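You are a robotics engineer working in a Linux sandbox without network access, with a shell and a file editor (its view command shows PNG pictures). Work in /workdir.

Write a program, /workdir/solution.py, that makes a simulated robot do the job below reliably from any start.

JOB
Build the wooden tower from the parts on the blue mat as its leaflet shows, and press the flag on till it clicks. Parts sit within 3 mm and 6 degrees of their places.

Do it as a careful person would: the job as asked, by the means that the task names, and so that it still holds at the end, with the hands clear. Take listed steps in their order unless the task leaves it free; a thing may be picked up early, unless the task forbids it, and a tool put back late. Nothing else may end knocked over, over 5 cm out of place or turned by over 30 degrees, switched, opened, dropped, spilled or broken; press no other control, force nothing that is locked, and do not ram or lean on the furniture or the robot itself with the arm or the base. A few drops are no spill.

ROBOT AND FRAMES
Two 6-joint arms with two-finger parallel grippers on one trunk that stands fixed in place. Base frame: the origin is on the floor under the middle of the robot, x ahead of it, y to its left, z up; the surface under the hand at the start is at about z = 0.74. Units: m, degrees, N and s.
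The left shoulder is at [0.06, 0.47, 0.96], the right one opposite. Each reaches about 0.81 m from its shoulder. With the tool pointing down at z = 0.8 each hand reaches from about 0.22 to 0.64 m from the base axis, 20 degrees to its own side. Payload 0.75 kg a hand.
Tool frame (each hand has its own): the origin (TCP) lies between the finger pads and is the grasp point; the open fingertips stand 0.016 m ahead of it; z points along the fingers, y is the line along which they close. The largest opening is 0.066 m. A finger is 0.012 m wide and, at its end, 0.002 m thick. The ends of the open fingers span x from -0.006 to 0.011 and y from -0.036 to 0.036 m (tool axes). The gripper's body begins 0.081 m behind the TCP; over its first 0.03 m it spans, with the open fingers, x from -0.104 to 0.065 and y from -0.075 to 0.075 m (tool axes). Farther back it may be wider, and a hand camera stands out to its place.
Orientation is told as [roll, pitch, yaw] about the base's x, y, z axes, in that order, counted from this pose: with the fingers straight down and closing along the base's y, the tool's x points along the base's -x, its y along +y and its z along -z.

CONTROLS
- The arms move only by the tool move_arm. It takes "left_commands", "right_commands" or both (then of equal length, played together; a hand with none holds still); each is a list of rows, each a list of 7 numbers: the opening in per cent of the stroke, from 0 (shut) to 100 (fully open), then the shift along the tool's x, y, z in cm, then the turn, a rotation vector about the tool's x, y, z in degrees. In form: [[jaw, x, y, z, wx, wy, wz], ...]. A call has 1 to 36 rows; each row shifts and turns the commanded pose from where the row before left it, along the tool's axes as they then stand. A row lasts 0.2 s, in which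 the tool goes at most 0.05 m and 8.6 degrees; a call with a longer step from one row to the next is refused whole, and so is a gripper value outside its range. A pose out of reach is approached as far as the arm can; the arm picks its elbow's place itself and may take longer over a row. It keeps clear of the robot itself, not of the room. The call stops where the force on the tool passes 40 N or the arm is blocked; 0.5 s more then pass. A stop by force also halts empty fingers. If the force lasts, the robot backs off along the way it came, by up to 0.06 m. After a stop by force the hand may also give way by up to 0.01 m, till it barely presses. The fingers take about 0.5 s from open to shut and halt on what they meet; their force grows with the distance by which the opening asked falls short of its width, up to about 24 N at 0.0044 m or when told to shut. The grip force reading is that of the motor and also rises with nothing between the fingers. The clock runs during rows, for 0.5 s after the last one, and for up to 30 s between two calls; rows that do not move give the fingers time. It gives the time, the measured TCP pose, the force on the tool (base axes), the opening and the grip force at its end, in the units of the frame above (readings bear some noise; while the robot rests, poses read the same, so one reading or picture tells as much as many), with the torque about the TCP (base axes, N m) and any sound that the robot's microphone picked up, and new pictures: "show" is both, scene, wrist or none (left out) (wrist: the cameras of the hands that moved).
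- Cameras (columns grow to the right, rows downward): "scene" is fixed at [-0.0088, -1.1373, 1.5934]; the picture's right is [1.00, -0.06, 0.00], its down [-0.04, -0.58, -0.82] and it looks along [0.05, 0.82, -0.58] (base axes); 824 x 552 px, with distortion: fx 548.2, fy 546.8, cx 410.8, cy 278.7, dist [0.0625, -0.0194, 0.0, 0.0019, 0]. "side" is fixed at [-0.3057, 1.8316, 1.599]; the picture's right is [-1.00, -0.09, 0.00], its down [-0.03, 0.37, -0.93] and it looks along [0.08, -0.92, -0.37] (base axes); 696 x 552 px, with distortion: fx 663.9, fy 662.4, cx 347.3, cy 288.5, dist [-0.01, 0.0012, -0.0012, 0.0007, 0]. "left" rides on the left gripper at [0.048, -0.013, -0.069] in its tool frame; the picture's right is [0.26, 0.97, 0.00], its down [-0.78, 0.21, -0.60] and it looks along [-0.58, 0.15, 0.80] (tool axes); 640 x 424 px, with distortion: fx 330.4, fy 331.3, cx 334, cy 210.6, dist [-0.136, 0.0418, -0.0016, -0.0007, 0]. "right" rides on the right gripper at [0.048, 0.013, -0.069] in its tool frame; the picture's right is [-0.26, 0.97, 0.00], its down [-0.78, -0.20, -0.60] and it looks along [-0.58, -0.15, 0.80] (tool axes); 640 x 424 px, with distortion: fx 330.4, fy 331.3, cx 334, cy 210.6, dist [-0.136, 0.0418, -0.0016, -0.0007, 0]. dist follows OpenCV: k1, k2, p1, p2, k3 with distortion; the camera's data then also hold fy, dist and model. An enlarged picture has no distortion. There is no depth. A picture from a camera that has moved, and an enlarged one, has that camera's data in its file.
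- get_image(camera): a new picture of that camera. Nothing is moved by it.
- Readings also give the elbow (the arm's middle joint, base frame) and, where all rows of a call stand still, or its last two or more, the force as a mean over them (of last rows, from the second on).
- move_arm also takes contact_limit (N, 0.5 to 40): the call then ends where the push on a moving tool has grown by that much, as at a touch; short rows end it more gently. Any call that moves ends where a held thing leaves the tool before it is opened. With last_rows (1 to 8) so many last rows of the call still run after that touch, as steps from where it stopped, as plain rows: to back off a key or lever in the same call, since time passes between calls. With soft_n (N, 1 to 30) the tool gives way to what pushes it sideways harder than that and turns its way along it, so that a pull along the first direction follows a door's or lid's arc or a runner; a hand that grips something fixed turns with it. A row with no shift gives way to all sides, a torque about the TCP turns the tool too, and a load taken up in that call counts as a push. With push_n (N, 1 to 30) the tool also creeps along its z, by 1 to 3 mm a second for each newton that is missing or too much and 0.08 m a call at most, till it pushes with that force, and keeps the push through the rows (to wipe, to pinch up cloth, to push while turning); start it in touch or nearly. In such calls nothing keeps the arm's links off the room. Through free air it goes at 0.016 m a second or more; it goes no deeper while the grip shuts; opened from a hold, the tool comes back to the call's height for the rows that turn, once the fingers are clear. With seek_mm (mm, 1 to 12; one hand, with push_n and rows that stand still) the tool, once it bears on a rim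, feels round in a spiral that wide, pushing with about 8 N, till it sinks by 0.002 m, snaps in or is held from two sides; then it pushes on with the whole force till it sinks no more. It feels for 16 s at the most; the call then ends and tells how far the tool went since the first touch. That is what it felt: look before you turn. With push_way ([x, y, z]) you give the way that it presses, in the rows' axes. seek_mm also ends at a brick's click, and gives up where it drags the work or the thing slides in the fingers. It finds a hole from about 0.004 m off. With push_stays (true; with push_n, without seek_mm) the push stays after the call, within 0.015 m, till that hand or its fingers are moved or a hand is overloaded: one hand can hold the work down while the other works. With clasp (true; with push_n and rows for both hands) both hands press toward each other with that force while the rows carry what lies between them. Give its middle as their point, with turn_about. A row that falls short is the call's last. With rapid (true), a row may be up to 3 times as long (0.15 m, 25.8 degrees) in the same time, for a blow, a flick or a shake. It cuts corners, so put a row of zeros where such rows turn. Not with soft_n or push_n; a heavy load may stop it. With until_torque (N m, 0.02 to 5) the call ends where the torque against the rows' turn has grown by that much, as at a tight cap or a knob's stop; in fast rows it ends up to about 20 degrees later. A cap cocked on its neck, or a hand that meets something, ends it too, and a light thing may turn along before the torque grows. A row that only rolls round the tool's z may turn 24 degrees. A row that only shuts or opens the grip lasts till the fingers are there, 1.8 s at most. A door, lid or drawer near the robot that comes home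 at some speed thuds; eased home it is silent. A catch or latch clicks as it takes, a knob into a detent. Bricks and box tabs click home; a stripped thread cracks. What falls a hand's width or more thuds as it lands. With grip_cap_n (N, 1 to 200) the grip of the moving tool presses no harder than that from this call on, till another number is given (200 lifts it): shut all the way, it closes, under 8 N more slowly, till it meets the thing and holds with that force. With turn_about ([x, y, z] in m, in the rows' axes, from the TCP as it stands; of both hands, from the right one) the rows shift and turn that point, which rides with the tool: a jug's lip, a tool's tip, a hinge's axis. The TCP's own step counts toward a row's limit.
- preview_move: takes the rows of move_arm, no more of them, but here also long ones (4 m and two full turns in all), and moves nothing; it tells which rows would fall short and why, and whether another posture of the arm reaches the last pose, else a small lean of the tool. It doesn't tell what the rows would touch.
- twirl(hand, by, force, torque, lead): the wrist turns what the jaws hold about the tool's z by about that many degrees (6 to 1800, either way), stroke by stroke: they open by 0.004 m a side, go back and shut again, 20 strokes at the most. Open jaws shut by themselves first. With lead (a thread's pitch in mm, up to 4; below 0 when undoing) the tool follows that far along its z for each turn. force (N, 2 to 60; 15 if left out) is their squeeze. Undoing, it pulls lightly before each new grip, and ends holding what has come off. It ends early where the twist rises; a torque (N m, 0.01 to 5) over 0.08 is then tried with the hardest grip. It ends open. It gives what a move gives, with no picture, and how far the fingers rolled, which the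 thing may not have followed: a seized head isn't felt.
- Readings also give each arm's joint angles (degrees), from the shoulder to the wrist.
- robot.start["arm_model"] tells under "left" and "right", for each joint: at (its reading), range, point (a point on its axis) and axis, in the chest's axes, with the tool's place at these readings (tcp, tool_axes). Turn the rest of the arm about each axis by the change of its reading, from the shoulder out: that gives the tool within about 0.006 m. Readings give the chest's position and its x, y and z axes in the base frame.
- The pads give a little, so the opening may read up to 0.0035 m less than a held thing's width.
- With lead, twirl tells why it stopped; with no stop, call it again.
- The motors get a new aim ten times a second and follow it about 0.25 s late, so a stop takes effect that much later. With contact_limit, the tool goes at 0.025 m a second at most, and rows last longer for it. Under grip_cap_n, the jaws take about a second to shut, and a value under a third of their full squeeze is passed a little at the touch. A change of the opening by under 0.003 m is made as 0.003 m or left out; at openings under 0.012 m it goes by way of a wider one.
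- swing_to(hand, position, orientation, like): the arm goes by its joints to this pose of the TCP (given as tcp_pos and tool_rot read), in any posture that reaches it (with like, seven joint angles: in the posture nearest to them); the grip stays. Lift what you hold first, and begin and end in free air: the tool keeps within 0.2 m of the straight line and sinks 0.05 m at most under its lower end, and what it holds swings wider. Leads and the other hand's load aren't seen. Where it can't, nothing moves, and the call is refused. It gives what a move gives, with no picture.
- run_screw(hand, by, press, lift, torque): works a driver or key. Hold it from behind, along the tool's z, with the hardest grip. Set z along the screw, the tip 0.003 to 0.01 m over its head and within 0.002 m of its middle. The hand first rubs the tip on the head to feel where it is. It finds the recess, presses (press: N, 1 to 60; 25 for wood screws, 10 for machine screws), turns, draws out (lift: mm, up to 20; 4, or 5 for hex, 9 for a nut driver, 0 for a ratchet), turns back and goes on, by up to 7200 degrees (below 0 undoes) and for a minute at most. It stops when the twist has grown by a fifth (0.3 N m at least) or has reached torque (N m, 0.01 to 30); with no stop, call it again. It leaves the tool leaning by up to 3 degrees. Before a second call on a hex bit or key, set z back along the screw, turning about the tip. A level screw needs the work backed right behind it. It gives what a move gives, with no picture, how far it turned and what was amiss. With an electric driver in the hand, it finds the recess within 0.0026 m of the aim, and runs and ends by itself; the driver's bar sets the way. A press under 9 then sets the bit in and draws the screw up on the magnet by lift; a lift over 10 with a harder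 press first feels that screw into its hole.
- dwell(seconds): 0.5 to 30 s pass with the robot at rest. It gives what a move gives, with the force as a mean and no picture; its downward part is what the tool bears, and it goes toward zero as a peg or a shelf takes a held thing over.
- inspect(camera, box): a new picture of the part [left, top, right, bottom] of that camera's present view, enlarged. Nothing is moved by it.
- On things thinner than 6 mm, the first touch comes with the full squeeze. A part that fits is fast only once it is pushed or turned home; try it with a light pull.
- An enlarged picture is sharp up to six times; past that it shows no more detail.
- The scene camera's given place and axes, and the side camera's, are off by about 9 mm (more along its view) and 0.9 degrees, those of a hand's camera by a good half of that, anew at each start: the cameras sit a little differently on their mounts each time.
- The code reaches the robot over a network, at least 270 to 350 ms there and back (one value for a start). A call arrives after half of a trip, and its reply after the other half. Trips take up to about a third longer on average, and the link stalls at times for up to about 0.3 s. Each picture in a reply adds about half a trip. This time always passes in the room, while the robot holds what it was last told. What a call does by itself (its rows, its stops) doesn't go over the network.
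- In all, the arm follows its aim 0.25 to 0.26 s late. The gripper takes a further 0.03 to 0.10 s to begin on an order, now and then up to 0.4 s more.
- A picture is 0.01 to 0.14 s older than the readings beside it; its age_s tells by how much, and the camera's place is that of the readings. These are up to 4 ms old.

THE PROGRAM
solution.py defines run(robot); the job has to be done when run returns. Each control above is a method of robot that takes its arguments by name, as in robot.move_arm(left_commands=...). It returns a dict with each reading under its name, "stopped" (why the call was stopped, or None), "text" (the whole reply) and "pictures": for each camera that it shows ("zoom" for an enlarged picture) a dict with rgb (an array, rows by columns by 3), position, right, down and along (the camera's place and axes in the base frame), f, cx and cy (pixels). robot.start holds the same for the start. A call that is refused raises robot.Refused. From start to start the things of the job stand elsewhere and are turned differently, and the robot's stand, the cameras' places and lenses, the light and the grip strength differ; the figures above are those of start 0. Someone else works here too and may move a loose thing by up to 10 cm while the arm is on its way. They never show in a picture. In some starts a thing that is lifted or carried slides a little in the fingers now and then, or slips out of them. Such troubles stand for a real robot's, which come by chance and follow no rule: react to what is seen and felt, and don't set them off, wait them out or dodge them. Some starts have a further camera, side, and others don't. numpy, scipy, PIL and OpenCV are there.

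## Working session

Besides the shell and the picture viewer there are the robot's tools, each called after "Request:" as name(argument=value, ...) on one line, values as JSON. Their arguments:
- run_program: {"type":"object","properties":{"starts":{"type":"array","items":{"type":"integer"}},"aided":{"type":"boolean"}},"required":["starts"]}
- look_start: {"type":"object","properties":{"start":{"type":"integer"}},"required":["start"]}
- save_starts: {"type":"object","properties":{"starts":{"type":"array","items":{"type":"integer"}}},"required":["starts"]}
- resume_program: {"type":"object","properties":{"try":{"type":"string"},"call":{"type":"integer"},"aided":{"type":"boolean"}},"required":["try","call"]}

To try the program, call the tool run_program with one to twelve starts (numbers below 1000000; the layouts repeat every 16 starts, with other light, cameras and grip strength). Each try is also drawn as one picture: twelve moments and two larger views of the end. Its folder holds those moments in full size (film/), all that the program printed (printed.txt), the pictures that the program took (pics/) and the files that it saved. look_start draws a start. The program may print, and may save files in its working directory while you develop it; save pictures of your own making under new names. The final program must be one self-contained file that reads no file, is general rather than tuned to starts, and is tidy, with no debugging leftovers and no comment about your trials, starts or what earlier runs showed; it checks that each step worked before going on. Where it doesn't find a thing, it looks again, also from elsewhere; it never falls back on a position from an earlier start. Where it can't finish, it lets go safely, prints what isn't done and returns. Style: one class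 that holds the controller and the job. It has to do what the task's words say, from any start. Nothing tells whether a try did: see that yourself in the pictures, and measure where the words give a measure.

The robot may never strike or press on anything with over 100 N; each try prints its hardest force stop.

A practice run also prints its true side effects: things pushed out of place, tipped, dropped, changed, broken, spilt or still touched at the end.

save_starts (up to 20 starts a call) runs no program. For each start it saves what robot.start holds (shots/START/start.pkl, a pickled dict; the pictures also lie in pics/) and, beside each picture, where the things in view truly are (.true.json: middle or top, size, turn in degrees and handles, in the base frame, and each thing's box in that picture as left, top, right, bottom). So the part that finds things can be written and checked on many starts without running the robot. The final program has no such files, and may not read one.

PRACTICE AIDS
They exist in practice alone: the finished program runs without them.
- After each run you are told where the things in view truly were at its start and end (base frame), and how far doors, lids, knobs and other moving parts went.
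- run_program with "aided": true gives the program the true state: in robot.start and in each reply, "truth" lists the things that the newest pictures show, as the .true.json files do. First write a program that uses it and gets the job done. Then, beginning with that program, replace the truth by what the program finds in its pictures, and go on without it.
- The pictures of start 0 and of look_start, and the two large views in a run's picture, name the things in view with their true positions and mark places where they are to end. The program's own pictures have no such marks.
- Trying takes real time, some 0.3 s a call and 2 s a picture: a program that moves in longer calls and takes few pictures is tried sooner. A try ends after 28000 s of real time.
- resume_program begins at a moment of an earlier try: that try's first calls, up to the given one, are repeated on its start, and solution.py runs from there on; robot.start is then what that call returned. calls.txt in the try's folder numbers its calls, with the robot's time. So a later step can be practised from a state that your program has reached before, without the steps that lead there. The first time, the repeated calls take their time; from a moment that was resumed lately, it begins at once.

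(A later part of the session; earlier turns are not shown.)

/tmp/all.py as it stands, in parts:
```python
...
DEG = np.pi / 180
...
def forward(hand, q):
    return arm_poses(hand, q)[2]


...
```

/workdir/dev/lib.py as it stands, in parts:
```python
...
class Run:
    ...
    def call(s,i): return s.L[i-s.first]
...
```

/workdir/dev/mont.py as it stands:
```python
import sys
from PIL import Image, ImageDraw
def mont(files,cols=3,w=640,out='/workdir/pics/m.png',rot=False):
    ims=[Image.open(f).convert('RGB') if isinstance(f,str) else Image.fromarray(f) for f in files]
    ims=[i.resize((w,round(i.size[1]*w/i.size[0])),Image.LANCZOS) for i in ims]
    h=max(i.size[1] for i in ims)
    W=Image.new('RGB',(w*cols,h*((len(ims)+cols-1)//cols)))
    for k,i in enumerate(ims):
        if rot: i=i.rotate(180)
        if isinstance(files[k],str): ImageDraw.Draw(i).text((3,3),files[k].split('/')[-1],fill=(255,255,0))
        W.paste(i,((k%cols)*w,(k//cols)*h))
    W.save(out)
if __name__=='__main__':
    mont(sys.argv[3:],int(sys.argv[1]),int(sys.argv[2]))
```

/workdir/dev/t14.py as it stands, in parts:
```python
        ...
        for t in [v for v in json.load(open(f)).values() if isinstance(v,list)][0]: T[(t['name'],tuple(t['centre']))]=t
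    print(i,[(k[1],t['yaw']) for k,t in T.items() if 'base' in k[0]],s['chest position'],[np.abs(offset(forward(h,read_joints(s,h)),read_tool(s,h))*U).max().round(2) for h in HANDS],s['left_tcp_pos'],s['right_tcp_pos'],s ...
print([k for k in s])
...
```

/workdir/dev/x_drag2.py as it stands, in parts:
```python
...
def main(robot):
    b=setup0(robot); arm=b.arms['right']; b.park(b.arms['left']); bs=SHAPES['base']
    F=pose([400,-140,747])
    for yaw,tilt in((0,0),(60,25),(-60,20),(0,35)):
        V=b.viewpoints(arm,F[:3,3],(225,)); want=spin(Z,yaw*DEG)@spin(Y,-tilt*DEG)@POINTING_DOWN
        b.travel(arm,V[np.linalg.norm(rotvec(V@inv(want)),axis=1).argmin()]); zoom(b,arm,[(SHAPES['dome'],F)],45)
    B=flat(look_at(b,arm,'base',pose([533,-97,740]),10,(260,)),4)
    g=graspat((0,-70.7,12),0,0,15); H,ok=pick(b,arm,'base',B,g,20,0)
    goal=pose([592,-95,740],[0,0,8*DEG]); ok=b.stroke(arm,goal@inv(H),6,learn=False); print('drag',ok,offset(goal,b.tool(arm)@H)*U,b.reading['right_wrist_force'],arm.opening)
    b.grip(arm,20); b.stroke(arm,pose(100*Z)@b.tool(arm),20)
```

```bash
cd /workdir; cat dev/ev.sh; cat dev/lib.py; cat dev/show.py; grep -n "RAISE\|!!" runs/021_start21/ev.txt | head -40; grep -n "CHECKPOINT" runs/021_start21/ev.txt | tail -22
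```

```text
#!/bin/bash
# ev.sh DIR FROM TO
awk -v a=$2 -v b=$3 '$1>=a && $1<=b' /workdir/runs/$1/ev.txt | sed -E 's/\[ +/[/g; s/ +/ /g; s/\. /.0 /g; s/\.\]/.0]/g; s/ [0-9]+s / /' | cut -c1-140
import sys,glob,pickle,json,time,os,io,zlib,base64
sys.path.insert(0,'/workdir/dev')
_all='/tmp/all%d.py'%os.getpid() if os.environ.get('PAR') else '/tmp/all.py'
open(_all,'w').write(''.join(open(_f).read() for _f in sorted(glob.glob('/workdir/src/[a-z]_*.py')))); exec(compile(open(_all).read(),_all,'exec'))
from mont import mont
np.set_printoptions(precision=2,suppress=True,linewidth=200)
U=np.array([1,1,1,1/DEG,1/DEG,1/DEG])
ALLSH={**SHAPES,'f-1':FINGERS[-1],'f1':FINGERS[1]}; SHID={id(v):k for k,v in ALLSH.items()}
class Upk(pickle.Unpickler):
    def persistent_load(s,k): return ALLSH[k]
def loads(b): return Upk(io.BytesIO(b)).load()
def draw(v,bodies,img=None,k=1,cover=(),col=None):
    img=cv2.resize(v.rgb,None,fx=k,fy=k,interpolation=cv2.INTER_CUBIC).clip(0,255).astype('u1') if img is None else img
    e=edge_points(v,list(bodies),list(cover))
    for p,a,K in zip((e.pixels+.5)*k-.5,e.normal,e.printed):
        t=np.array([a[1],-a[0]])*1.5
        cv2.line(img,tuple(((p-t)*16).astype(int)),tuple(((p+t)*16).astype(int)),col or [(0,255,255),(255,0,0)][int(K)],1,cv2.LINE_AA,4)
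    return img
def campose(p):
    T=np.eye(4); T[:3,:3]=Rotation.from_matrix(np.c_[p['right'],p['down'],p['along']]).as_matrix(); T[:3,3]=np.array(p['position'])*1000; return T
def rdir(run):
    run=str(run)
    if os.path.isdir(run): return run
    n,_,s=run.partition('.'); return sorted(glob.glob('/workdir/runs/%03d_*%s'%(int(n),'start'+s if s else '')))[0]
def load(run,decode=True):
    L=pickle.load(open(rdir(run)+'/log.pkl','rb'))
    for n,kw,r in L:
        for p in r['pictures'].values():
            if decode: p['rgb']=cv2.imdecode(p['rgb'],1)
    return L
class Dummy:
    class Refused(Exception): pass
    def __init__(s,L): s.start=L[0][2]
class Run:
    def __init__(s,run):
        s.dir=rdir(run); s.L=load(run,False); vars(s).update(loads(open(s.dir+'/dbg.pkl','rb').read()))
    def call(s,i): return s.L[i-s.first]
    def pic(s,i):
        p=dict(list(s.call(i)[2]['pictures'].values())[0]); p['rgb']=cv2.imdecode(p['rgb'],1); return p
    def view(s,k):
        f=s.fits[k]; v=Record(**vars(f.view)); v.filtered={}; v.rgb=make_view(s.pic(f.i),np.eye(4)).rgb; return v
    def parts(s,k):
        f=s.fits[k]; names=['cover','attached','tries'] if f.kind=='search' else ['widths','start','cover','attached']
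        kw={**dict(zip(names,f.a)),**f.k}; return f,kw
    def show(s,k,z=1,at=None):
        f,kw=s.parts(k); v=s.view(k); at=f.r.pose if at is None else at
        im=draw(v,[(f.shape,at)]+[(sh,at@t) for sh,t in kw.get('attached',())],k=z,cover=v.cover+list(kw.get('cover',())))
        cv2.putText(im,'#%d c%d %s %.2f'%(k,f.i,f.ctx,f.r.score),(5,20),0,.6,(255,255,0),2); return im
    def builder(s,k):
        b=TowerBuilder.__new__(TowerBuilder); vars(b).update(loads(zlib.decompress(s.check[k][1]))); b.robot=Dummy(s.L); return b
def shots(L):
    out=[]; last=None
    for i,(n,kw,r) in enumerate(L):
        if 'left_tcp_pos' in r: last=r
        if n in('get_image','inspect') and kw['camera'] in HANDS:
            h=kw['camera']; out.append(Record(i=i,hand=h,q=read_joints(last,h),opening=last[h+'_width']*1000,pic=list(r['pictures'].values())[0],r=last))
    return out
# show.py RUN COLS W ids...   (N = fit overlay, rN = raw picture of fit N, cN = picture of call N)
exec(open('/workdir/dev/lib.py').read())
R=Run(sys.argv[1])
mont([R.pic(int(a[1:]))['rgb'] if a[0]=='c' else R.view(int(a[1:])).rgb.clip(0,255).astype('u1') if a[0]=='r' else R.show(int(a)) for a in sys.argv[4:]],int(sys.argv[2]),int(sys.argv[3]))
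375:357 876s   RAISE RuntimeError('the tower is not where it was')
702:576 1414s   RAISE RuntimeError('the tower is not where it was')
707:578 1420s   !! [] stopped in row 5 (right hand): the force on the tool passed its limit at 40 N (the readings are from after the stop); the commanded pose is now the measured one
708:578 1420s   RAISE RuntimeError('stopped in row 5 (right hand): the force on the tool passed its limit at 40 N (the readings are from after the stop); the commanded pose is now the measured one')
721:587 1440s     RAISE RuntimeError('the dome is not where it was')
746:606 1498s  RAISE RuntimeError('the fingers have missed the dome')
752:609 1503s   RAISE RuntimeError('the dome is not where it was')
767:624 1540s  RAISE RuntimeError('the fingers have missed the dome')
779:636 1568s  RAISE RuntimeError('the fingers have missed the dome')
791:648 1601s  RAISE RuntimeError('the fingers have missed the dome')
803:660 1631s  RAISE RuntimeError('the fingers have missed the dome')
815:671 1666s  RAISE RuntimeError('the fingers have missed the dome')
433:389 957s CHECKPOINT 18 built 9
463:411 1008s CHECKPOINT 19 built 10
493:434 1065s CHECKPOINT 20 built 11
518:452 1112s CHECKPOINT 21 built 12
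544:469 1148s CHECKPOINT 22 built 13
573:489 1192s CHECKPOINT 23 built 14
600:507 1232s CHECKPOINT 24 built 15
626:525 1275s CHECKPOINT 25 built 16
655:546 1330s CHECKPOINT 26 built 17
682:564 1372s CHECKPOINT 27 built 18
704:577 1418s CHECKPOINT 28 built 18
710:579 1421s CHECKPOINT 29 built 18
723:588 1443s CHECKPOINT 30 built 18
733:591 1454s CHECKPOINT 31 built 18
736:596 1470s CHECKPOINT 32 built 18
748:607 1500s CHECKPOINT 33 built 18
754:610 1505s CHECKPOINT 34 built 18
757:614 1509s CHECKPOINT 35 built 18
769:625 1542s CHECKPOINT 36 built 18
781:637 1570s CHECKPOINT 37 built 18
793:649 1603s CHECKPOINT 38 built 18
805:661 1633s CHECKPOINT 39 built 18
```

```bash
cd /workdir; dev/ev.sh 021_start21 335 390 | grep -v "mv miss"; echo; dev/ev.sh 021_start21 546 600 | grep -v "mv miss"
```

```text
336 seat left arch 
336 sight left arch [-60.0 0.0 8.0] y90.0
338 #146 check_held search arch sc 0.77 seen 0.65 [0.8 -0.4 -0.4 -1.6 0.4 -0.5]
338 #147 check_held search arch sc 0.77 seen 0.66 [0.8 -0.4 -0.5 -1.6 0.8 -0.5]
338 #148 sight search base sc 0.57 seen 0.32 [0.1 0.2 0.2 -0.1 -0.4 0.4]
338 #149 sight search base sc 0.73 seen 0.10 [0.1 -0.5 0.4 0.1 -0.0 -0.6]
338 -> [381.1 -51.1 748.6] y178.7
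338 insert left [381.1 -51.1 748.6] y178.7 6
343 -> True
344 #150 check_held search arch sc 0.69 seen 0.67 [-0.5 -0.1 -0.3 0.3 0.1 -0.2]
344 #151 check_held search arch sc 0.69 seen 0.65 [-0.7 -0.2 -0.2 0.5 0.6 -0.0 ]
344 release left
347 #152 check search arch sc 0.81 seen 0.81 [-0.2 0.3 -1.1 -0.3 -0.0 -0.4]
347 CHECKPOINT 14 built 8
347 pick right large deck at [598.0 -249.0] tilt 10 effort 1.0
352 #153 check search large deck sc 0.77 seen 0.43 [1.0 -1.7 -0.2 -0.0 0.1 -0.0 ]
355 seat right large deck 
355 sight right large deck [0.0 0.0 68.0] y0.0
357 #154 check_held search large deck sc 0.79 seen 0.38 [-0.4 -0.2 -0.5 -0.0 0.2 -0.2]
357 #155 check_held search large deck sc 0.79 seen 0.38 [-0.4 -0.2 -0.5 -0.0 0.2 -0.2]
357 #156 sight search base sc 0.53 seen 0.18 [-0.0 -0.1 1.0 -0.2 -0.1 -0.4]
357 #157 sight search large leg sc 0.41 seen 0.26 [0.1 -0.1 0.1 -0.0 -0.1 0.1]
357 RAISE RuntimeError('the tower is not where it was')
357 back_off
358 CHECKPOINT 15 built 8
358 put_aside right
358 set_down right [550.0 -110.0 740.0] y100.0
360 #158 check_held search large deck sc 0.80 seen 0.38 [-0.1 -0.1 0.0 -0.0 0.1 0.0 ]
360 #159 check_held search large deck sc 0.80 seen 0.38 [-0.1 -0.1 0.0 -0.0 0.1 0.0 ]
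362 release right
365 #160 check search large deck sc 0.79 seen 0.42 [0.6 0.1 -0.4 0.1 -0.2 0.0 ]
365 CHECKPOINT 16 built 8
365 find_base
369 #161 find_base fit base sc 0.48 seen 0.66 [-0.8 -3.9 -0.1 0.1 0.1 -1.6]
369 #162 find_base fit base sc 0.19 seen 0.67 [4.6 -3.8 -3.3 1.2 -1.8 -2.8]
369 #163 find_base fit base sc 0.21 seen 0.69 [-7.2 -5.6 8.3 0.4 0.2 -5.7]
369 #164 find_base fit base sc 0.22 seen 0.66 [2.2 -3.7 -3.2 -0.1 1.0 2.7]
369 #165 find_base fit base sc 0.18 seen 0.66 [-1.9 -0.1 4.6 -0.4 -0.2 0.7]
369 #166 find_base fit base sc 0.20 seen 0.65 [2.3 4.3 -7.2 1.8 0.2 -4.2]
369 #167 find_base fit base sc 0.20 seen 0.56 [-1.0 3.1 1.5 -0.9 -0.1 -1.0 ]
369 #168 find_base fit base sc 0.21 seen 0.71 [0.9 -4.4 5.0 0.5 -0.3 1.9]
371 #169 find_base fit base sc 0.53 seen 0.69 [-4.6 2.7 -0.0 0.5 0.1 -1.5]
371 #170 find_base fit base sc 0.21 seen 0.47 [3.7 -0.4 -2.9 -0.1 0.4 2.5]
371 #171 find_base fit base sc 0.21 seen 0.63 [0.8 3.3 -3.2 0.2 -1.3 2.0 ]
371 #172 find_base fit base sc 0.17 seen 0.52 [-2.0 -2.3 5.3 0.0 0.3 -2.8]
371 #173 find_base fit base sc 0.17 seen 0.55 [-0.5 2.0 0.5 1.0 0.0 0.4]
371 #174 find_base fit base sc 0.21 seen 0.67 [0.1 6.5 1.3 0.2 -1.2 1.8]
371 #175 find_base fit base sc 0.19 seen 0.65 [-1.6 2.7 -1.9 0.2 0.4 -3.7]
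371 #176 find_base fit base sc 0.16 seen 0.60 [2.1 1.4 -1.5 -0.1 0.2 4.0 ]
371 CHECKPOINT 17 built 8
371 pick right large deck at [519.0 -114.0] tilt 10 effort 1.4
374 #177 check search large deck sc 0.78 seen 0.45 [-0.3 -0.3 0.3 -0.1 0.0 0.1]
378 seat right large deck 
378 sight right large deck [0.0 0.0 68.0] y0.0
380 #178 check_held search large deck sc 0.81 seen 0.39 [-0.2 -0.1 0.0 0.1 -0.2 0.0 ]
380 #179 check_held search large deck sc 0.81 seen 0.39 [-0.2 -0.1 0.0 0.1 -0.2 0.0 ]
380 #180 sight search base sc 0.72 seen 0.12 [0.5 -1.4 0.6 0.1 -0.1 -0.2]
380 #181 sight search large leg sc 0.71 seen 0.17 [0.1 -0.0 -0.0 0.1 0.0 0.0 ]
380 -> [382.9 9.3 808.6] y88.3
380 insert right [382.9 9.3 808.6] y88.3 6
385 -> True
386 #182 check_held search large deck sc 0.79 seen 0.39 [0.0 0.0 -0.2 0.2 -0.0 -0.0 ]
386 #183 check_held search large deck sc 0.79 seen 0.39 [0.0 0.0 -0.2 0.2 -0.0 -0.0 ]
386 release right
389 #184 check search large deck sc 0.81 seen 0.44 [-0.5 -1.0 -0.1 -0.2 0.2 0.0 ]
389 CHECKPOINT 18 built 9
389 pick left small leg at [364.0 199.0] tilt 15 effort 1.0

546 #250 check search narrow shaft sc 0.81 seen 0.97 [-0.1 -0.1 0.1 0.0 -0.1 -0.1]
546 CHECKPOINT 26 built 17
546 pick right cabin at [493.0 -220.0] tilt 20 effort 1.7
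549 #251 check search cabin sc 0.86 seen 0.92 [0.3 0.4 0.3 0.1 0.6 0.1]
552 seat right cabin 
552 sight right cabin [0.0 0.0 242.0] y0.0
554 #252 check_held search cabin sc 0.79 seen 0.93 [0.1 -0.6 -0.1 -1.5 0.0 -0.2]
554 #253 check_held search cabin sc 0.79 seen 0.93 [0.1 -0.6 -0.1 -1.6 0.1 -0.3]
554 #254 sight search base sc 0.75 seen 0.22 [1.2 1.1 0.5 -0.6 -0.0 0.1]
554 #255 sight search narrow shaft sc 0.80 seen 0.97 [-0.2 0.1 -0.1 0.2 -0.2 0.0 ]
554 -> [383.7 11.9 982.4] y88.1
554 insert right [383.7 11.9 982.4] y88.1 8
560 -> True
561 #256 check_held search cabin sc 0.79 seen 0.93 [0.0 0.0 -0.0 -0.1 0.2 -0.3]
561 #257 check_held search cabin sc 0.78 seen 0.88 [-0.0 -0.1 0.0 0.5 0.3 -0.0 ]
561 release right
564 #258 check search cabin sc 0.81 seen 0.94 [-0.7 -0.3 -1.6 -1.7 0.4 -0.3]
564 CHECKPOINT 27 built 18
564 pick right dome at [403.0 -220.0] tilt 20 effort 2.3
566 #259 check search dome sc 0.85 seen 0.94 [1.1 1.7 1.6 0.2 -0.0 0.1]
569 find_hole right
572 #260 find_hole search dome sc 0.46 seen 0.91 [-1.0 -3.3 0.8 0.4 -0.2 -0.5]
572 #261 find_hole fit dome sc 0.83 seen 0.90 [-0.2 4.1 0.2 -0.2 7.9 0.3]
572 #262 find_hole fit dome sc 0.82 seen 1.00 [-0.2 4.0 0.1 0.3 22.0 0.5]
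572 #263 find_hole fit dome sc 0.57 seen 0.90 [-0.4 4.0 0.1 0.2 2.6 -0.8]
572 #264 find_hole fit dome sc 0.55 seen 1.00 [-0.2 4.0 0.1 -0.2 -2.6 0.2]
572 #265 find_hole fit dome sc 0.83 seen 0.90 [-0.2 4.1 0.2 -0.8 -20.4 0.5]
572 #266 find_hole fit dome sc 0.83 seen 0.90 [-0.2 4.1 0.2 -0.5 -6.2 0.6]
573 seat right dome 
573 sight right dome [0.0 0.0 254.0] y0.0
576 #267 check_held search dome sc 0.68 seen 0.86 [-0.5 0.1 0.4 0.2 0.3 0.2]
576 #268 check_held search dome sc 0.67 seen 0.85 [-0.7 -0.0 0.9 0.1 0.5 0.2]
576 #269 sight search base sc 0.70 seen 0.13 [-1.3 0.2 0.4 -0.9 0.3 0.0 ]
576 #270 sight search cabin sc 0.00 seen 0.00 [0.0 0.0 0.0 0.0 0.0 -0.0]
576 RAISE RuntimeError('the tower is not where it was')
576 back_off
577 CHECKPOINT 28 built 18
577 put_aside right
577 set_down right [340.0 -250.0 740.0] y60.0
578 !! [] stopped in row 5 (right hand): the force on the tool passed its limit at 40 N (the readings are from after the stop); the commande
578 RAISE RuntimeError('stopped in row 5 (right hand): the force on the tool passed its limit at 40 N (the readings are from after the stop)
578 back_off
579 CHECKPOINT 29 built 18
579 put_aside right
579 set_down right [340.0 -100.0 740.0] y0.0
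582 #271 check_held search dome sc 0.81 seen 0.90 [-0.0 0.1 -0.0 -0.3 -0.9 -0.1]
582 #272 check_held search dome sc 0.80 seen 0.90 [-0.0 0.1 -0.0 -0.3 -1.0 -0.1]
584 release right
587 #273 check search dome sc 0.32 seen 0.95 [-2.9 4.1 -0.6 1.2 0.4 0.0 ]
587 RAISE RuntimeError('the dome is not where it was')
587 back_off
588 CHECKPOINT 30 built 18
588 find_base
591 #274 find_base fit base sc 0.55 seen 0.44 [3.8 -3.7 -0.7 -0.8 0.7 -1.8]
591 #275 find_base fit base sc 0.23 seen 0.46 [5.3 -1.6 -4.4 -2.2 -1.2 0.1]
591 #276 find_base fit base sc 0.21 seen 0.45 [7.1 5.1 -4.8 -0.6 -0.5 0.7]
591 #277 find_base fit base sc 0.23 seen 0.41 [1.1 1.1 4.7 0.3 -1.9 2.3]
591 #278 find_base fit base sc 0.17 seen 0.46 [0.8 -0.0 1.8 -0.8 -0.3 1.5]
591 #279 find_base fit base sc 0.19 seen 0.37 [6.0 -1.5 -2.4 -1.5 -1.0 2.0 ]
591 #280 find_base fit base sc 0.18 seen 0.34 [-1.2 -4.6 5.1 -2.1 -0.3 3.0 ]
591 #281 find_base fit base sc 0.19 seen 0.35 [-1.5 0.2 1.1 0.4 0.6 -0.1]
591 CHECKPOINT 31 built 18
591 find_missing
593 review right 
596 CHECKPOINT 32 built 18
596 pick right dome at [344.0 -95.0] tilt 29 effort 4.0
598 #296 check search dome sc 0.85 seen 0.95 [0.4 0.9 1.6 0.2 -0.1 -0.1]
```

```bash
cd /workdir; python3 dev/show.py 21.21 3 560 156 157 169 180 267 269 273 274 296; ls runs/021_start21 runs/021_start21/film
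```

```text
runs/021_start21:
calls.txt
dbg.pkl
ev.txt
film
film.png
log.pkl
pics
printed.txt
solution.py

runs/021_start21/film:
00_0s.png
01_45s.png
02_100s.png
03_194s.png
04_277s.png
05_397s.png
06_572s.png
07_787s.png
08_1024s.png
09_1264s.png
10_1482s.png
11_1674s.png
```

View /workdir/pics/m.png

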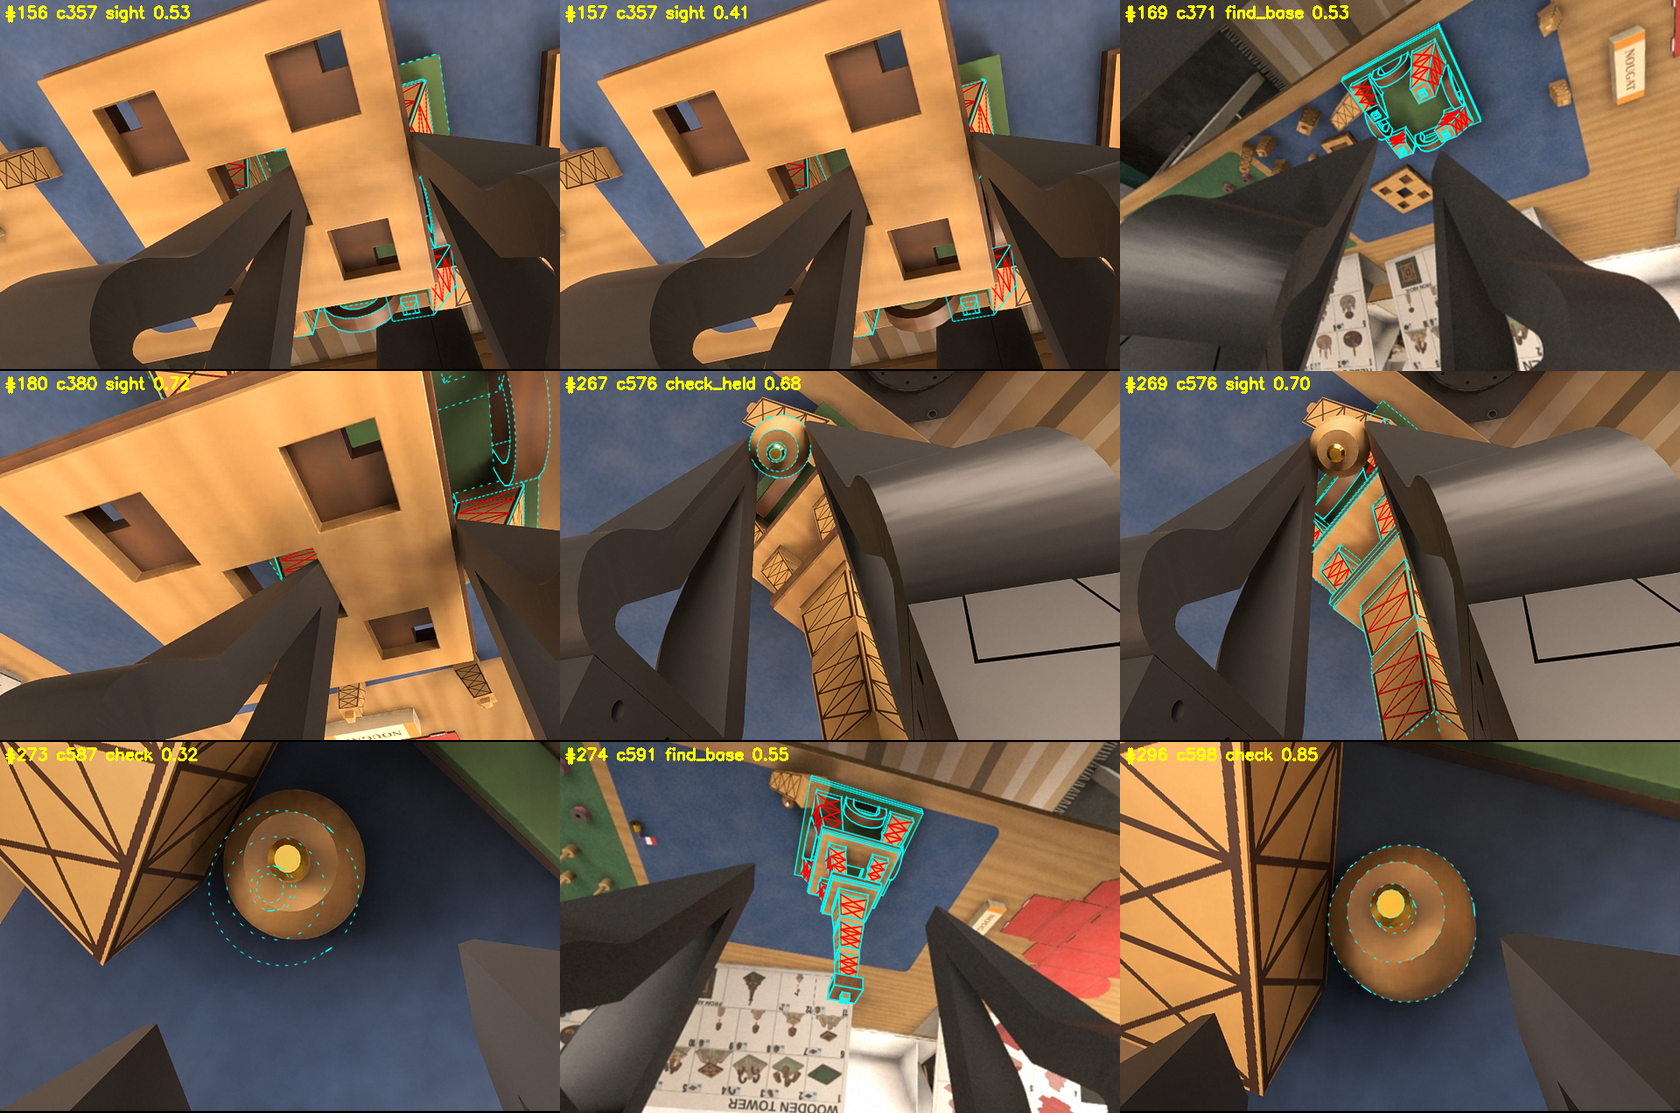

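```bash
cd /workdir; cat > /tmp/a.py <<'E'
exec(open('/workdir/dev/lib.py').read())
R=Run('21.21')
for h,q0,path,aim,q,n in R.moves:
    if 566<=n<=582: print(n,h,len(path),'from',(q0/DEG).round(),'to',(path[-1]/DEG).round(),'got',(q/DEG).round(), forward(h,q)[:3,3].round())
for i in range(569,580):
    n,kw,r=R.call(i); print(i,n,r.get('right_joint angles'),r.get('right_tcp_pos'),r.get('right_wrist_force'),r['text'][:150].replace('\n',' ') if i in(574,575,578) else '')
E
python3 /tmp/a.py; grep -n "seat \|pick \|release" runs/021_start21/ev.txt | head -60 | cut -c1-120
```

```text
567 right 3 from [ 24.  30. 103.  28.  53.  68.] to [ 25.  33. 103.  30.  50.  67.] got [ 25.  33. 103.  30.  50.  68.] [ 407. -226.  777.]
568 right 3 from [ 25.  33. 103.  30.  50.  68.] to [ 25.  35. 103.  31.  48.  67.] got [ 26.  35. 103.  31.  48.  67.] [ 406. -222.  765.]
570 right 15 from [ 25.  35. 103.  31.  48.  67.] to [ 27.  47.  55. 110.  81.  28.] got [ 27.  47.  55. 110.  80.  28.] [ 514.  -33. 1115.]
571 left 18 from [ -1. -13. 101.   2.  91.  -1.] to [-23.  22.  70. -68.  68.  98.] got [-22.  22.  70. -68.  67.  98.] [ 496.  105. 1130.]
573 left 18 from [-22.  22.  70. -68.  67.  98.] to [ -1. -12. 100.   2.  90.  -1.] got [ -1. -12. 100.   2.  91.  -1.] [ 360.  472. 1076.]
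575 right 31 from [ 27.  47.  55. 110.  80.  28.] to [ 54.  56.  27.   5. 121.   6.] got [ 54.  58.  23.   5. 123.   6.] [343. -58. 933.]
577 right 2 from [ 54.  58.  23.   5. 123.   6.] to [ 54.  62.  12.   5. 131.   6.] got [ 54.  59.  21.   5. 124.   6.] [343. -58. 934.]
579 right 2 from [ 54.  56.  26.   6. 120.   7.] to [ 54.  59.  18.   6. 125.   7.] got [ 53.  58.  18.   6. 125.   7.] [345. -54. 956.]
581 right 34 from [ 53.  58.  18.   6. 125.   7.] to [42. 38. 90. 26. 58. 68.] got [42. 37. 91. 27. 58. 67.] [ 348. -108.  795.]
569 move_arm [25.5, 35.1, 0.0, 102.5, 30.9, 47.9, 66.6] [0.4057, -0.2206, 0.7649] [-4.7, -2.2, 3.2] 
570 move_arm [26.9, 47.2, 0.0, 55.0, 110.0, 80.0, 28.4] [0.5136, -0.0328, 1.1148] [-13.1, -7.6, 1.1] 
571 move_arm [26.9, 47.3, 0.0, 54.8, 110.0, 80.1, 28.4] [0.5131, -0.0325, 1.1153] [-9.9, -5.3, 0.3] 
572 inspect None None None 
573 move_arm [27.0, 47.4, 0.0, 54.6, 110.1, 80.1, 28.3] [0.5128, -0.032, 1.1155] [-7.4, -4.3, 0.0] 
574 move_arm [41.6, 44.9, 0.0, 31.0, 51.6, 100.9, 24.2] [0.3605, 0.0023, 1.0763] [-8.2, -7.8, -5.3] time: 1408.7 left_tcp_pos: [0.3598, 0.4719, 1.0752] left_tool_rot: [1.8, -1.1, 0.2] left_wrist_force: [6.4, -0.8, 2.7] left_ft_torque: [-0.01, 0.01, -
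575 move_arm [53.8, 58.0, 0.0, 23.3, 5.0, 123.3, 6.1] [0.3434, -0.0585, 0.9331] [-3.5, -6.0, 3.8] time: 1413.6 left_tcp_pos: [0.3594, 0.4721, 1.075] left_tool_rot: [1.8, -1.1, 0.2] left_wrist_force: [5.3, -0.8, 1.5] left_ft_torque: [-0.09, -0.03, -
576 inspect None None None 
577 move_arm [53.8, 59.0, 0.0, 21.3, 5.2, 124.5, 6.2] [0.3432, -0.0578, 0.9336] [10.2, 12.8, 1.6] 
578 move_arm [53.5, 56.4, 0.0, 26.3, 5.9, 119.9, 6.8] [0.3452, -0.0547, 0.9313] [-8.7, -12.5, -1.2] time: 1419.6 left_tcp_pos: [0.359, 0.4724, 1.0751] left_tool_rot: [1.8, -1.1, 0.3] left_wrist_force: [-0.2, -1.1, 1.3] left_ft_torque: [0.03, 0.04, 0.
579 move_arm [53.5, 57.8, 0.0, 18.4, 6.4, 125.2, 7.0] [0.3451, -0.0542, 0.9562] [-7.9, -9.1, -1.3] 
4:76 194s pick left arch at [322.  67.] tilt 0 effort 0.5
18:88 223s  release left
22:91 227s pick left arch at [449.  90.] tilt 1 effort 0.7
35:104 262s  release left
39:107 266s pick right small leg at [323. -74.] tilt 15 effort 1.0
52:119 302s  release right
56:122 306s pick right small leg at [392. -43.] tilt 16 effort 1.0
67:133 343s  release right
71:136 346s pick right middle shaft at [384.  60.] tilt 10 effort 1.5
84:147 375s  release right
89:150 378s  pick right base at [ 485. -111.] tilt 10 effort 0.9
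95:157 408s  release right
99:160 412s pick left large leg at [534. 108.] tilt 18 effort 1.5
107:169 445s seat left large leg 
124:178 467s  release left
128:181 471s pick left large leg at [559. 200.] tilt 18 effort 1.5
133:186 484s seat left large leg 
149:194 500s  release left
153:197 505s pick left large leg at [623. 164.] tilt 21 effort 1.9
160:204 521s seat left large leg 
177:214 551s  release left
181:217 556s pick left large leg at [601. 104.] tilt 20 effort 2.3
189:226 582s seat left large leg 
247:265 656s  release left
251:268 660s pick left arch at [362. 141.] tilt 1 effort 1.3
258:275 678s seat left arch 
276:286 708s  release left
280:289 712s pick left arch at [419. 164.] tilt 1 effort 1.4
286:296 736s seat left arch 
303:306 759s  release left
307:309 764s pick left arch at [343. 253.] tilt 10 effort 2.1
315:317 781s seat left arch 
332:326 802s  release left
336:329 806s pick left arch at [475. 140.] tilt 10 effort 3.3
343:336 822s seat left arch 
359:344 839s  release left
363:347 844s pick right large deck at [ 598. -249.] tilt 10 effort 1.0
369:355 871s seat right large deck 
385:362 889s   release right
407:371 916s pick right large deck at [ 519. -114.] tilt 10 effort 1.4
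414:378 937s seat right large deck 
430:386 952s  release right
434:389 957s pick left small leg at [364. 199.] tilt 15 effort 1.0
442:397 978s seat left small leg 
460:408 1004s  release left
464:411 1008s pick right small leg at [ 337. -302.] tilt 15 effort 1.1
470:418 1030s seat right small leg 
490:431 1060s  release right
494:434 1065s pick right small leg at [ 334. -247.] tilt 16 effort 2.5
499:440 1085s seat right small leg 
515:449 1108s  release right
519:452 1112s pick right small leg at [ 377. -269.] tilt 15 effort 2.6
524:457 1127s seat right small leg 
541:466 1144s  release right
545:469 1148s pick right small deck at [ 410. -150.] tilt 10 effort 0.8
550:474 1162s seat right small deck 
570:486 1187s  release right
574:489 1192s pick right wide shaft at [ 516. -337.] tilt 10 effort 0.9
580:495 1206s seat right wide shaft 
597:504 1227s  release right
```

```bash
cd /workdir; dev/ev.sh 021_start21 217 270
```

```text
217 #99 check search large leg sc 0.80 seen 0.68 [1.0 0.0 -0.1 -0.1 -1.4 -0.2]
217 CHECKPOINT 9 built 3
217 pick left large leg at [601.0 104.0] tilt 20 effort 2.3
219 mv miss [-0.3 0.6 0.4 -0.1 -0.0 0.1] F [2.9, -2.4, 3.7] w 34.4
220 #100 check search large leg sc 0.82 seen 0.89 [0.3 -3.8 1.1 -0.5 -0.1 -0.0 ]
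221 mv miss [-0.5 0.8 -1.1 -0.1 0.1 0.1] F [-6.0, 4.4, 2.1] w 34.4
222 #101 check search large leg sc 0.82 seen 0.90 [-0.0 0.3 1.2 -0.5 -0.2 -0.1]
223 mv miss [-1.7 1.2 -1.9 0.1 0.2 0.1] F [-16.4, 12.0, 1.6] w 34.4
224 mv miss [-1.5 0.8 -1.4 0.1 0.2 0.1] F [-18.2, 11.8, 2.1] w 34.4
225 mv miss [-1.2 0.9 -1.1 0.2 0.1 0.1] F [-12.7, 9.6, 1.9] w 34.4
226 seat left large leg 
226 sight left large leg [-49.0 -49.0 8.0] y0.0
228 #102 check_held search large leg sc 0.80 seen 0.85 [-0.3 0.9 -0.2 0.5 -0.1 -0.0 ]
228 #103 check_held search large leg sc 0.80 seen 0.85 [-0.3 0.9 -0.2 0.5 -0.1 -0.0 ]
228 #104 sight search base sc 0.80 seen 0.42 [-1.1 -0.4 0.6 -0.3 0.0 -0.1]
228 #105 sight search base sc 0.83 seen 0.27 [0.1 0.0 0.0 0.1 -0.1 0.1]
228 -> [426.6 -37.6 748.9] y88.0
228 insert left [426.6 -37.6 748.9] y88.0 6
229 mv miss [0.5 0.4 -1.5 0.0 -0.3 0.1] F [-0.8, 1.0, -3.2] w 23.8
230 mv miss [-1.1 1.5 -3.6 0.1 0.3 -0.0 ] F [-2.2, 3.3, 2.3] w 23.8
231 mv miss [0.9 -1.0 0.0 0.2 -0.1 0.1] F [-4.3, 7.4, 1.6] w 23.8
232 mv miss [0.5 -1.6 1.1 -0.0 -0.1 0.2] F [8.7, -13.4, -4.4] w 23.8
233 mv miss [0.4 -1.3 1.4 0.1 -0.1 0.2] F [4.2, -7.9, -3.3] w 23.8
234 mv miss [0.3 -1.2 1.2 0.0 -0.0 0.2] F [8.8, -15.3, -4.3] w 23.8
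235 mv miss [0.4 -1.1 1.3 0.0 -0.1 0.2] F [4.2, -9.5, -3.0] w 23.8
236 mv miss [-0.2 0.2 -1.0 -0.1 0.2 0.1] F [0.6, -3.5, 2.3] w 23.8
237 mv miss [1.7 -2.6 2.8 -0.6 -0.5 0.0 ] F [-5.2, 9.8, 2.5] w 23.8
237 -> True
238 #106 check_held search large leg sc 0.80 seen 0.85 [-0.1 0.0 -0.2 -0.1 -0.4 -0.1]
238 #107 check_held search large leg sc 0.80 seen 0.85 [-0.0 0.0 -0.3 -0.2 -0.4 -0.1]
239 sight left large leg [-49.0 -49.0 8.0] y0.0
241 #108 check_held search large leg sc 0.80 seen 0.85 [0.0 -0.1 0.2 0.1 0.4 0.0 ]
241 #109 check_held search large leg sc 0.80 seen 0.85 [0.0 -0.1 0.3 0.2 0.4 0.1]
241 #110 sight search base sc 0.80 seen 0.42 [2.0 -3.3 0.7 -0.4 -0.0 -0.0 ]
241 #111 sight search base sc 0.83 seen 0.25 [0.1 -0.0 0.0 0.0 -0.1 0.1]
241 -> [428.7 -40.9 749.1] y88.0
241 insert left [428.7 -40.9 749.1] y88.0 6
242 mv miss [0.4 -0.2 0.5 -0.1 0.1 -0.2] F [-7.5, 13.1, -0.1] w 23.8
243 mv miss [-0.4 -0.1 -1.7 -0.0 0.0 0.0 ] F [-0.3, 2.0, 2.1] w 23.8
244 mv miss [-1.0 0.0 -1.1 0.1 0.1 -0.1] F [0.1, -0.5, 3.0] w 23.8
245 mv miss [2.0 -1.9 3.4 -0.4 -0.3 0.1] F [2.5, -4.9, -5.1] w 23.8
246 mv miss [-1.2 -0.9 -0.9 -0.1 -0.1 -0.2] F [6.3, -9.5, -0.5] w 23.8
247 mv miss [-0.1 1.0 -0.2 0.1 0.2 -0.0 ] F [-4.2, 6.2, -2.4] w 23.8
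248 mv miss [1.0 -0.7 1.3 -0.2 -0.1 0.1] F [-7.1, 13.0, 1.3] w 23.8
249 mv miss [1.5 -1.5 3.0 -0.5 -0.3 -0.0 ] F [2.5, -2.4, 5.9] w 23.8
250 mv miss [1.4 -1.2 3.2 -0.3 -0.2 0.1] F [-10.4, 17.9, 4.7] w 23.8
251 mv miss [1.5 -1.6 3.4 -0.3 -0.4 -0.1] F [-1.3, 1.7, 5.2] w 23.8
252 mv miss [1.2 -1.4 3.4 -0.5 -0.6 0.1] F [-3.2, 7.0, 2.6] w 23.8
252 -> False
253 sight left large leg [-49.0 -49.0 8.0] y0.0
255 #112 check_held search large leg sc 0.80 seen 0.85 [0.0 0.0 0.0 0.0 0.3 0.0 ]
255 #113 check_held search large leg sc 0.80 seen 0.85 [0.0 0.0 0.0 0.1 0.3 0.0 ]
255 #114 sight search base sc 0.81 seen 0.42 [0.3 -0.4 0.5 -0.3 -0.0 -0.1]
255 #115 sight search base sc 0.84 seen 0.27 [0.1 -0.0 0.0 0.1 -0.0 0.1]
255 -> [429.0 -41.5 748.8] y87.9
255 insert left [429.0 -41.5 748.8] y87.9 6
256 mv miss [0.9 -0.5 1.4 -0.3 -0.0 -0.0 ] F [-6.7, 12.2, 0.7] w 23.8
257 mv miss [0.3 0.1 0.2 -0.3 -0.1 -0.1] F [1.6, -1.7, 3.1] w 23.8
258 mv miss [1.2 -1.3 2.7 -0.5 -0.1 0.0 ] F [-4.0, 8.0, 1.8] w 23.8
259 mv miss [-0.9 2.3 -2.0 0.2 0.3 0.2] F [1.7, -1.5, 2.4] w 23.8
260 mv miss [0.2 0.8 0.1 0.2 0.0 0.0 ] F [-8.2, 13.5, 1.8] w 23.8
261 mv miss [-0.1 0.6 0.1 0.2 0.0 0.0 ] F [2.9, -3.0, -0.7] w 23.8
262 mv miss [-0.1 0.6 0.1 0.2 0.1 0.0 ] F [0.8, -3.0, -0.7] w 23.8
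263 mv miss [-0.5 0.5 -0.7 0.0 0.1 -0.2] F [1.7, -1.8, 3.1] w 23.8
264 mv miss [1.1 -0.9 2.8 -0.2 -0.3 -0.1] F [-8.6, 13.6, 5.1] w 23.8
264 -> True
265 #116 check_held search large leg sc 0.79 seen 0.85 [-0.1 0.0 -0.1 -0.1 -0.4 -0.0 ]
265 #117 check_held search large leg sc 0.79 seen 0.85 [-0.1 0.0 -0.2 -0.1 -0.4 -0.0 ]
265 release left
267 mv miss [0.7 0.0 -0.0 -0.1 0.3 0.1] F [8.1, -14.5, -3.6] w 34.7
268 #118 check search large leg sc 0.82 seen 0.84 [0.1 -0.4 -0.1 -0.5 0.2 0.1]
268 CHECKPOINT 10 built 4
268 pick left arch at [362.0 141.0] tilt 1 effort 1.3
269 mv miss [-0.4 -0.5 -1.4 -0.1 0.1 0.2] F [1.1, -2.2, 3.3] w 21.8
270 #119 check search arch sc 0.77 seen 0.87 [1.8 -4.7 0.6 0.2 -0.3 -0.0 ]
```

```bash
cd /workdir; dev/ev.sh 021_start21 272 347 | grep -v "mv miss\|check_held"; python3 dev/show.py 21.21 3 560 122 126 131 134 139 143 148 152 c369
```

```text
272 #120 check search arch sc 0.78 seen 0.87 [-0.5 0.3 1.0 0.2 -0.4 0.1]
275 seat left arch 
275 sight left arch [60.0 -0.0 8.0] y-90.0
278 #123 sight search base sc 0.78 seen 0.42 [2.5 -0.7 1.1 0.3 -0.4 0.1]
278 #124 sight search base sc 0.82 seen 0.17 [-0.1 0.3 0.0 -0.2 -0.1 0.0 ]
278 -> [386.1 68.7 749.2] y-1.9
278 insert left [386.1 68.7 749.2] y-1.9 6
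285 -> True
286 release left
289 #127 check search arch sc 0.77 seen 0.75 [1.4 -0.0 2.2 -0.5 -0.2 0.0 ]
289 CHECKPOINT 11 built 5
289 pick left arch at [419.0 164.0] tilt 1 effort 1.4
292 #128 check search arch sc 0.80 seen 0.87 [0.3 0.0 0.8 -0.4 -0.4 0.0 ]
296 seat left arch 
296 sight left arch [0.0 60.0 8.0] y180.0
299 #131 sight search base sc 0.76 seen 0.41 [-0.7 0.8 1.6 0.5 -0.2 0.1]
299 #132 sight search base sc 0.80 seen 0.12 [-0.0 0.2 -0.1 -0.1 0.2 -0.1]
299 -> [323.6 11.6 749.4] y-91.8
299 insert left [323.6 11.6 749.4] y-91.8 6
305 -> True
306 release left
309 #135 check search arch sc 0.76 seen 0.77 [-0.1 1.1 1.6 -0.1 -0.7 0.4]
309 CHECKPOINT 12 built 6
309 pick left arch at [343.0 253.0] tilt 10 effort 2.1
311 #136 check search arch sc 0.78 seen 0.87 [3.3 -5.5 0.7 -0.0 -0.1 0.1]
313 #137 check search arch sc 0.75 seen 0.87 [-0.2 0.1 0.1 0.0 0.1 0.1]
317 seat left arch 
317 sight left arch [0.0 -60.0 8.0] y0.0
319 #140 sight search base sc 0.76 seen 0.29 [-0.6 -0.2 0.8 0.1 -0.3 0.1]
319 #141 sight search base sc 0.82 seen 0.13 [0.1 0.1 -0.1 0.1 0.1 -0.3]
319 -> [443.0 7.2 749.0 ] y88.3
319 insert left [443.0 7.2 749.0 ] y88.3 6
325 -> True
326 release left
329 #144 check search arch sc 0.77 seen 0.63 [0.3 0.2 -0.7 -0.1 0.8 0.4]
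329 CHECKPOINT 13 built 7
329 pick left arch at [475.0 140.0] tilt 10 effort 3.3
331 #145 check search arch sc 0.80 seen 0.88 [0.3 -0.4 1.5 0.2 -0.2 0.0 ]
336 seat left arch 
336 sight left arch [-60.0 0.0 8.0] y90.0
338 #148 sight search base sc 0.57 seen 0.32 [0.1 0.2 0.2 -0.1 -0.4 0.4]
338 #149 sight search base sc 0.73 seen 0.10 [0.1 -0.5 0.4 0.1 -0.0 -0.6]
338 -> [381.1 -51.1 748.6] y178.7
338 insert left [381.1 -51.1 748.6] y178.7 6
343 -> True
344 release left
347 #152 check search arch sc 0.81 seen 0.81 [-0.2 0.3 -1.1 -0.3 -0.0 -0.4]
347 CHECKPOINT 14 built 8
347 pick right large deck at [598.0 -249.0] tilt 10 effort 1.0
```

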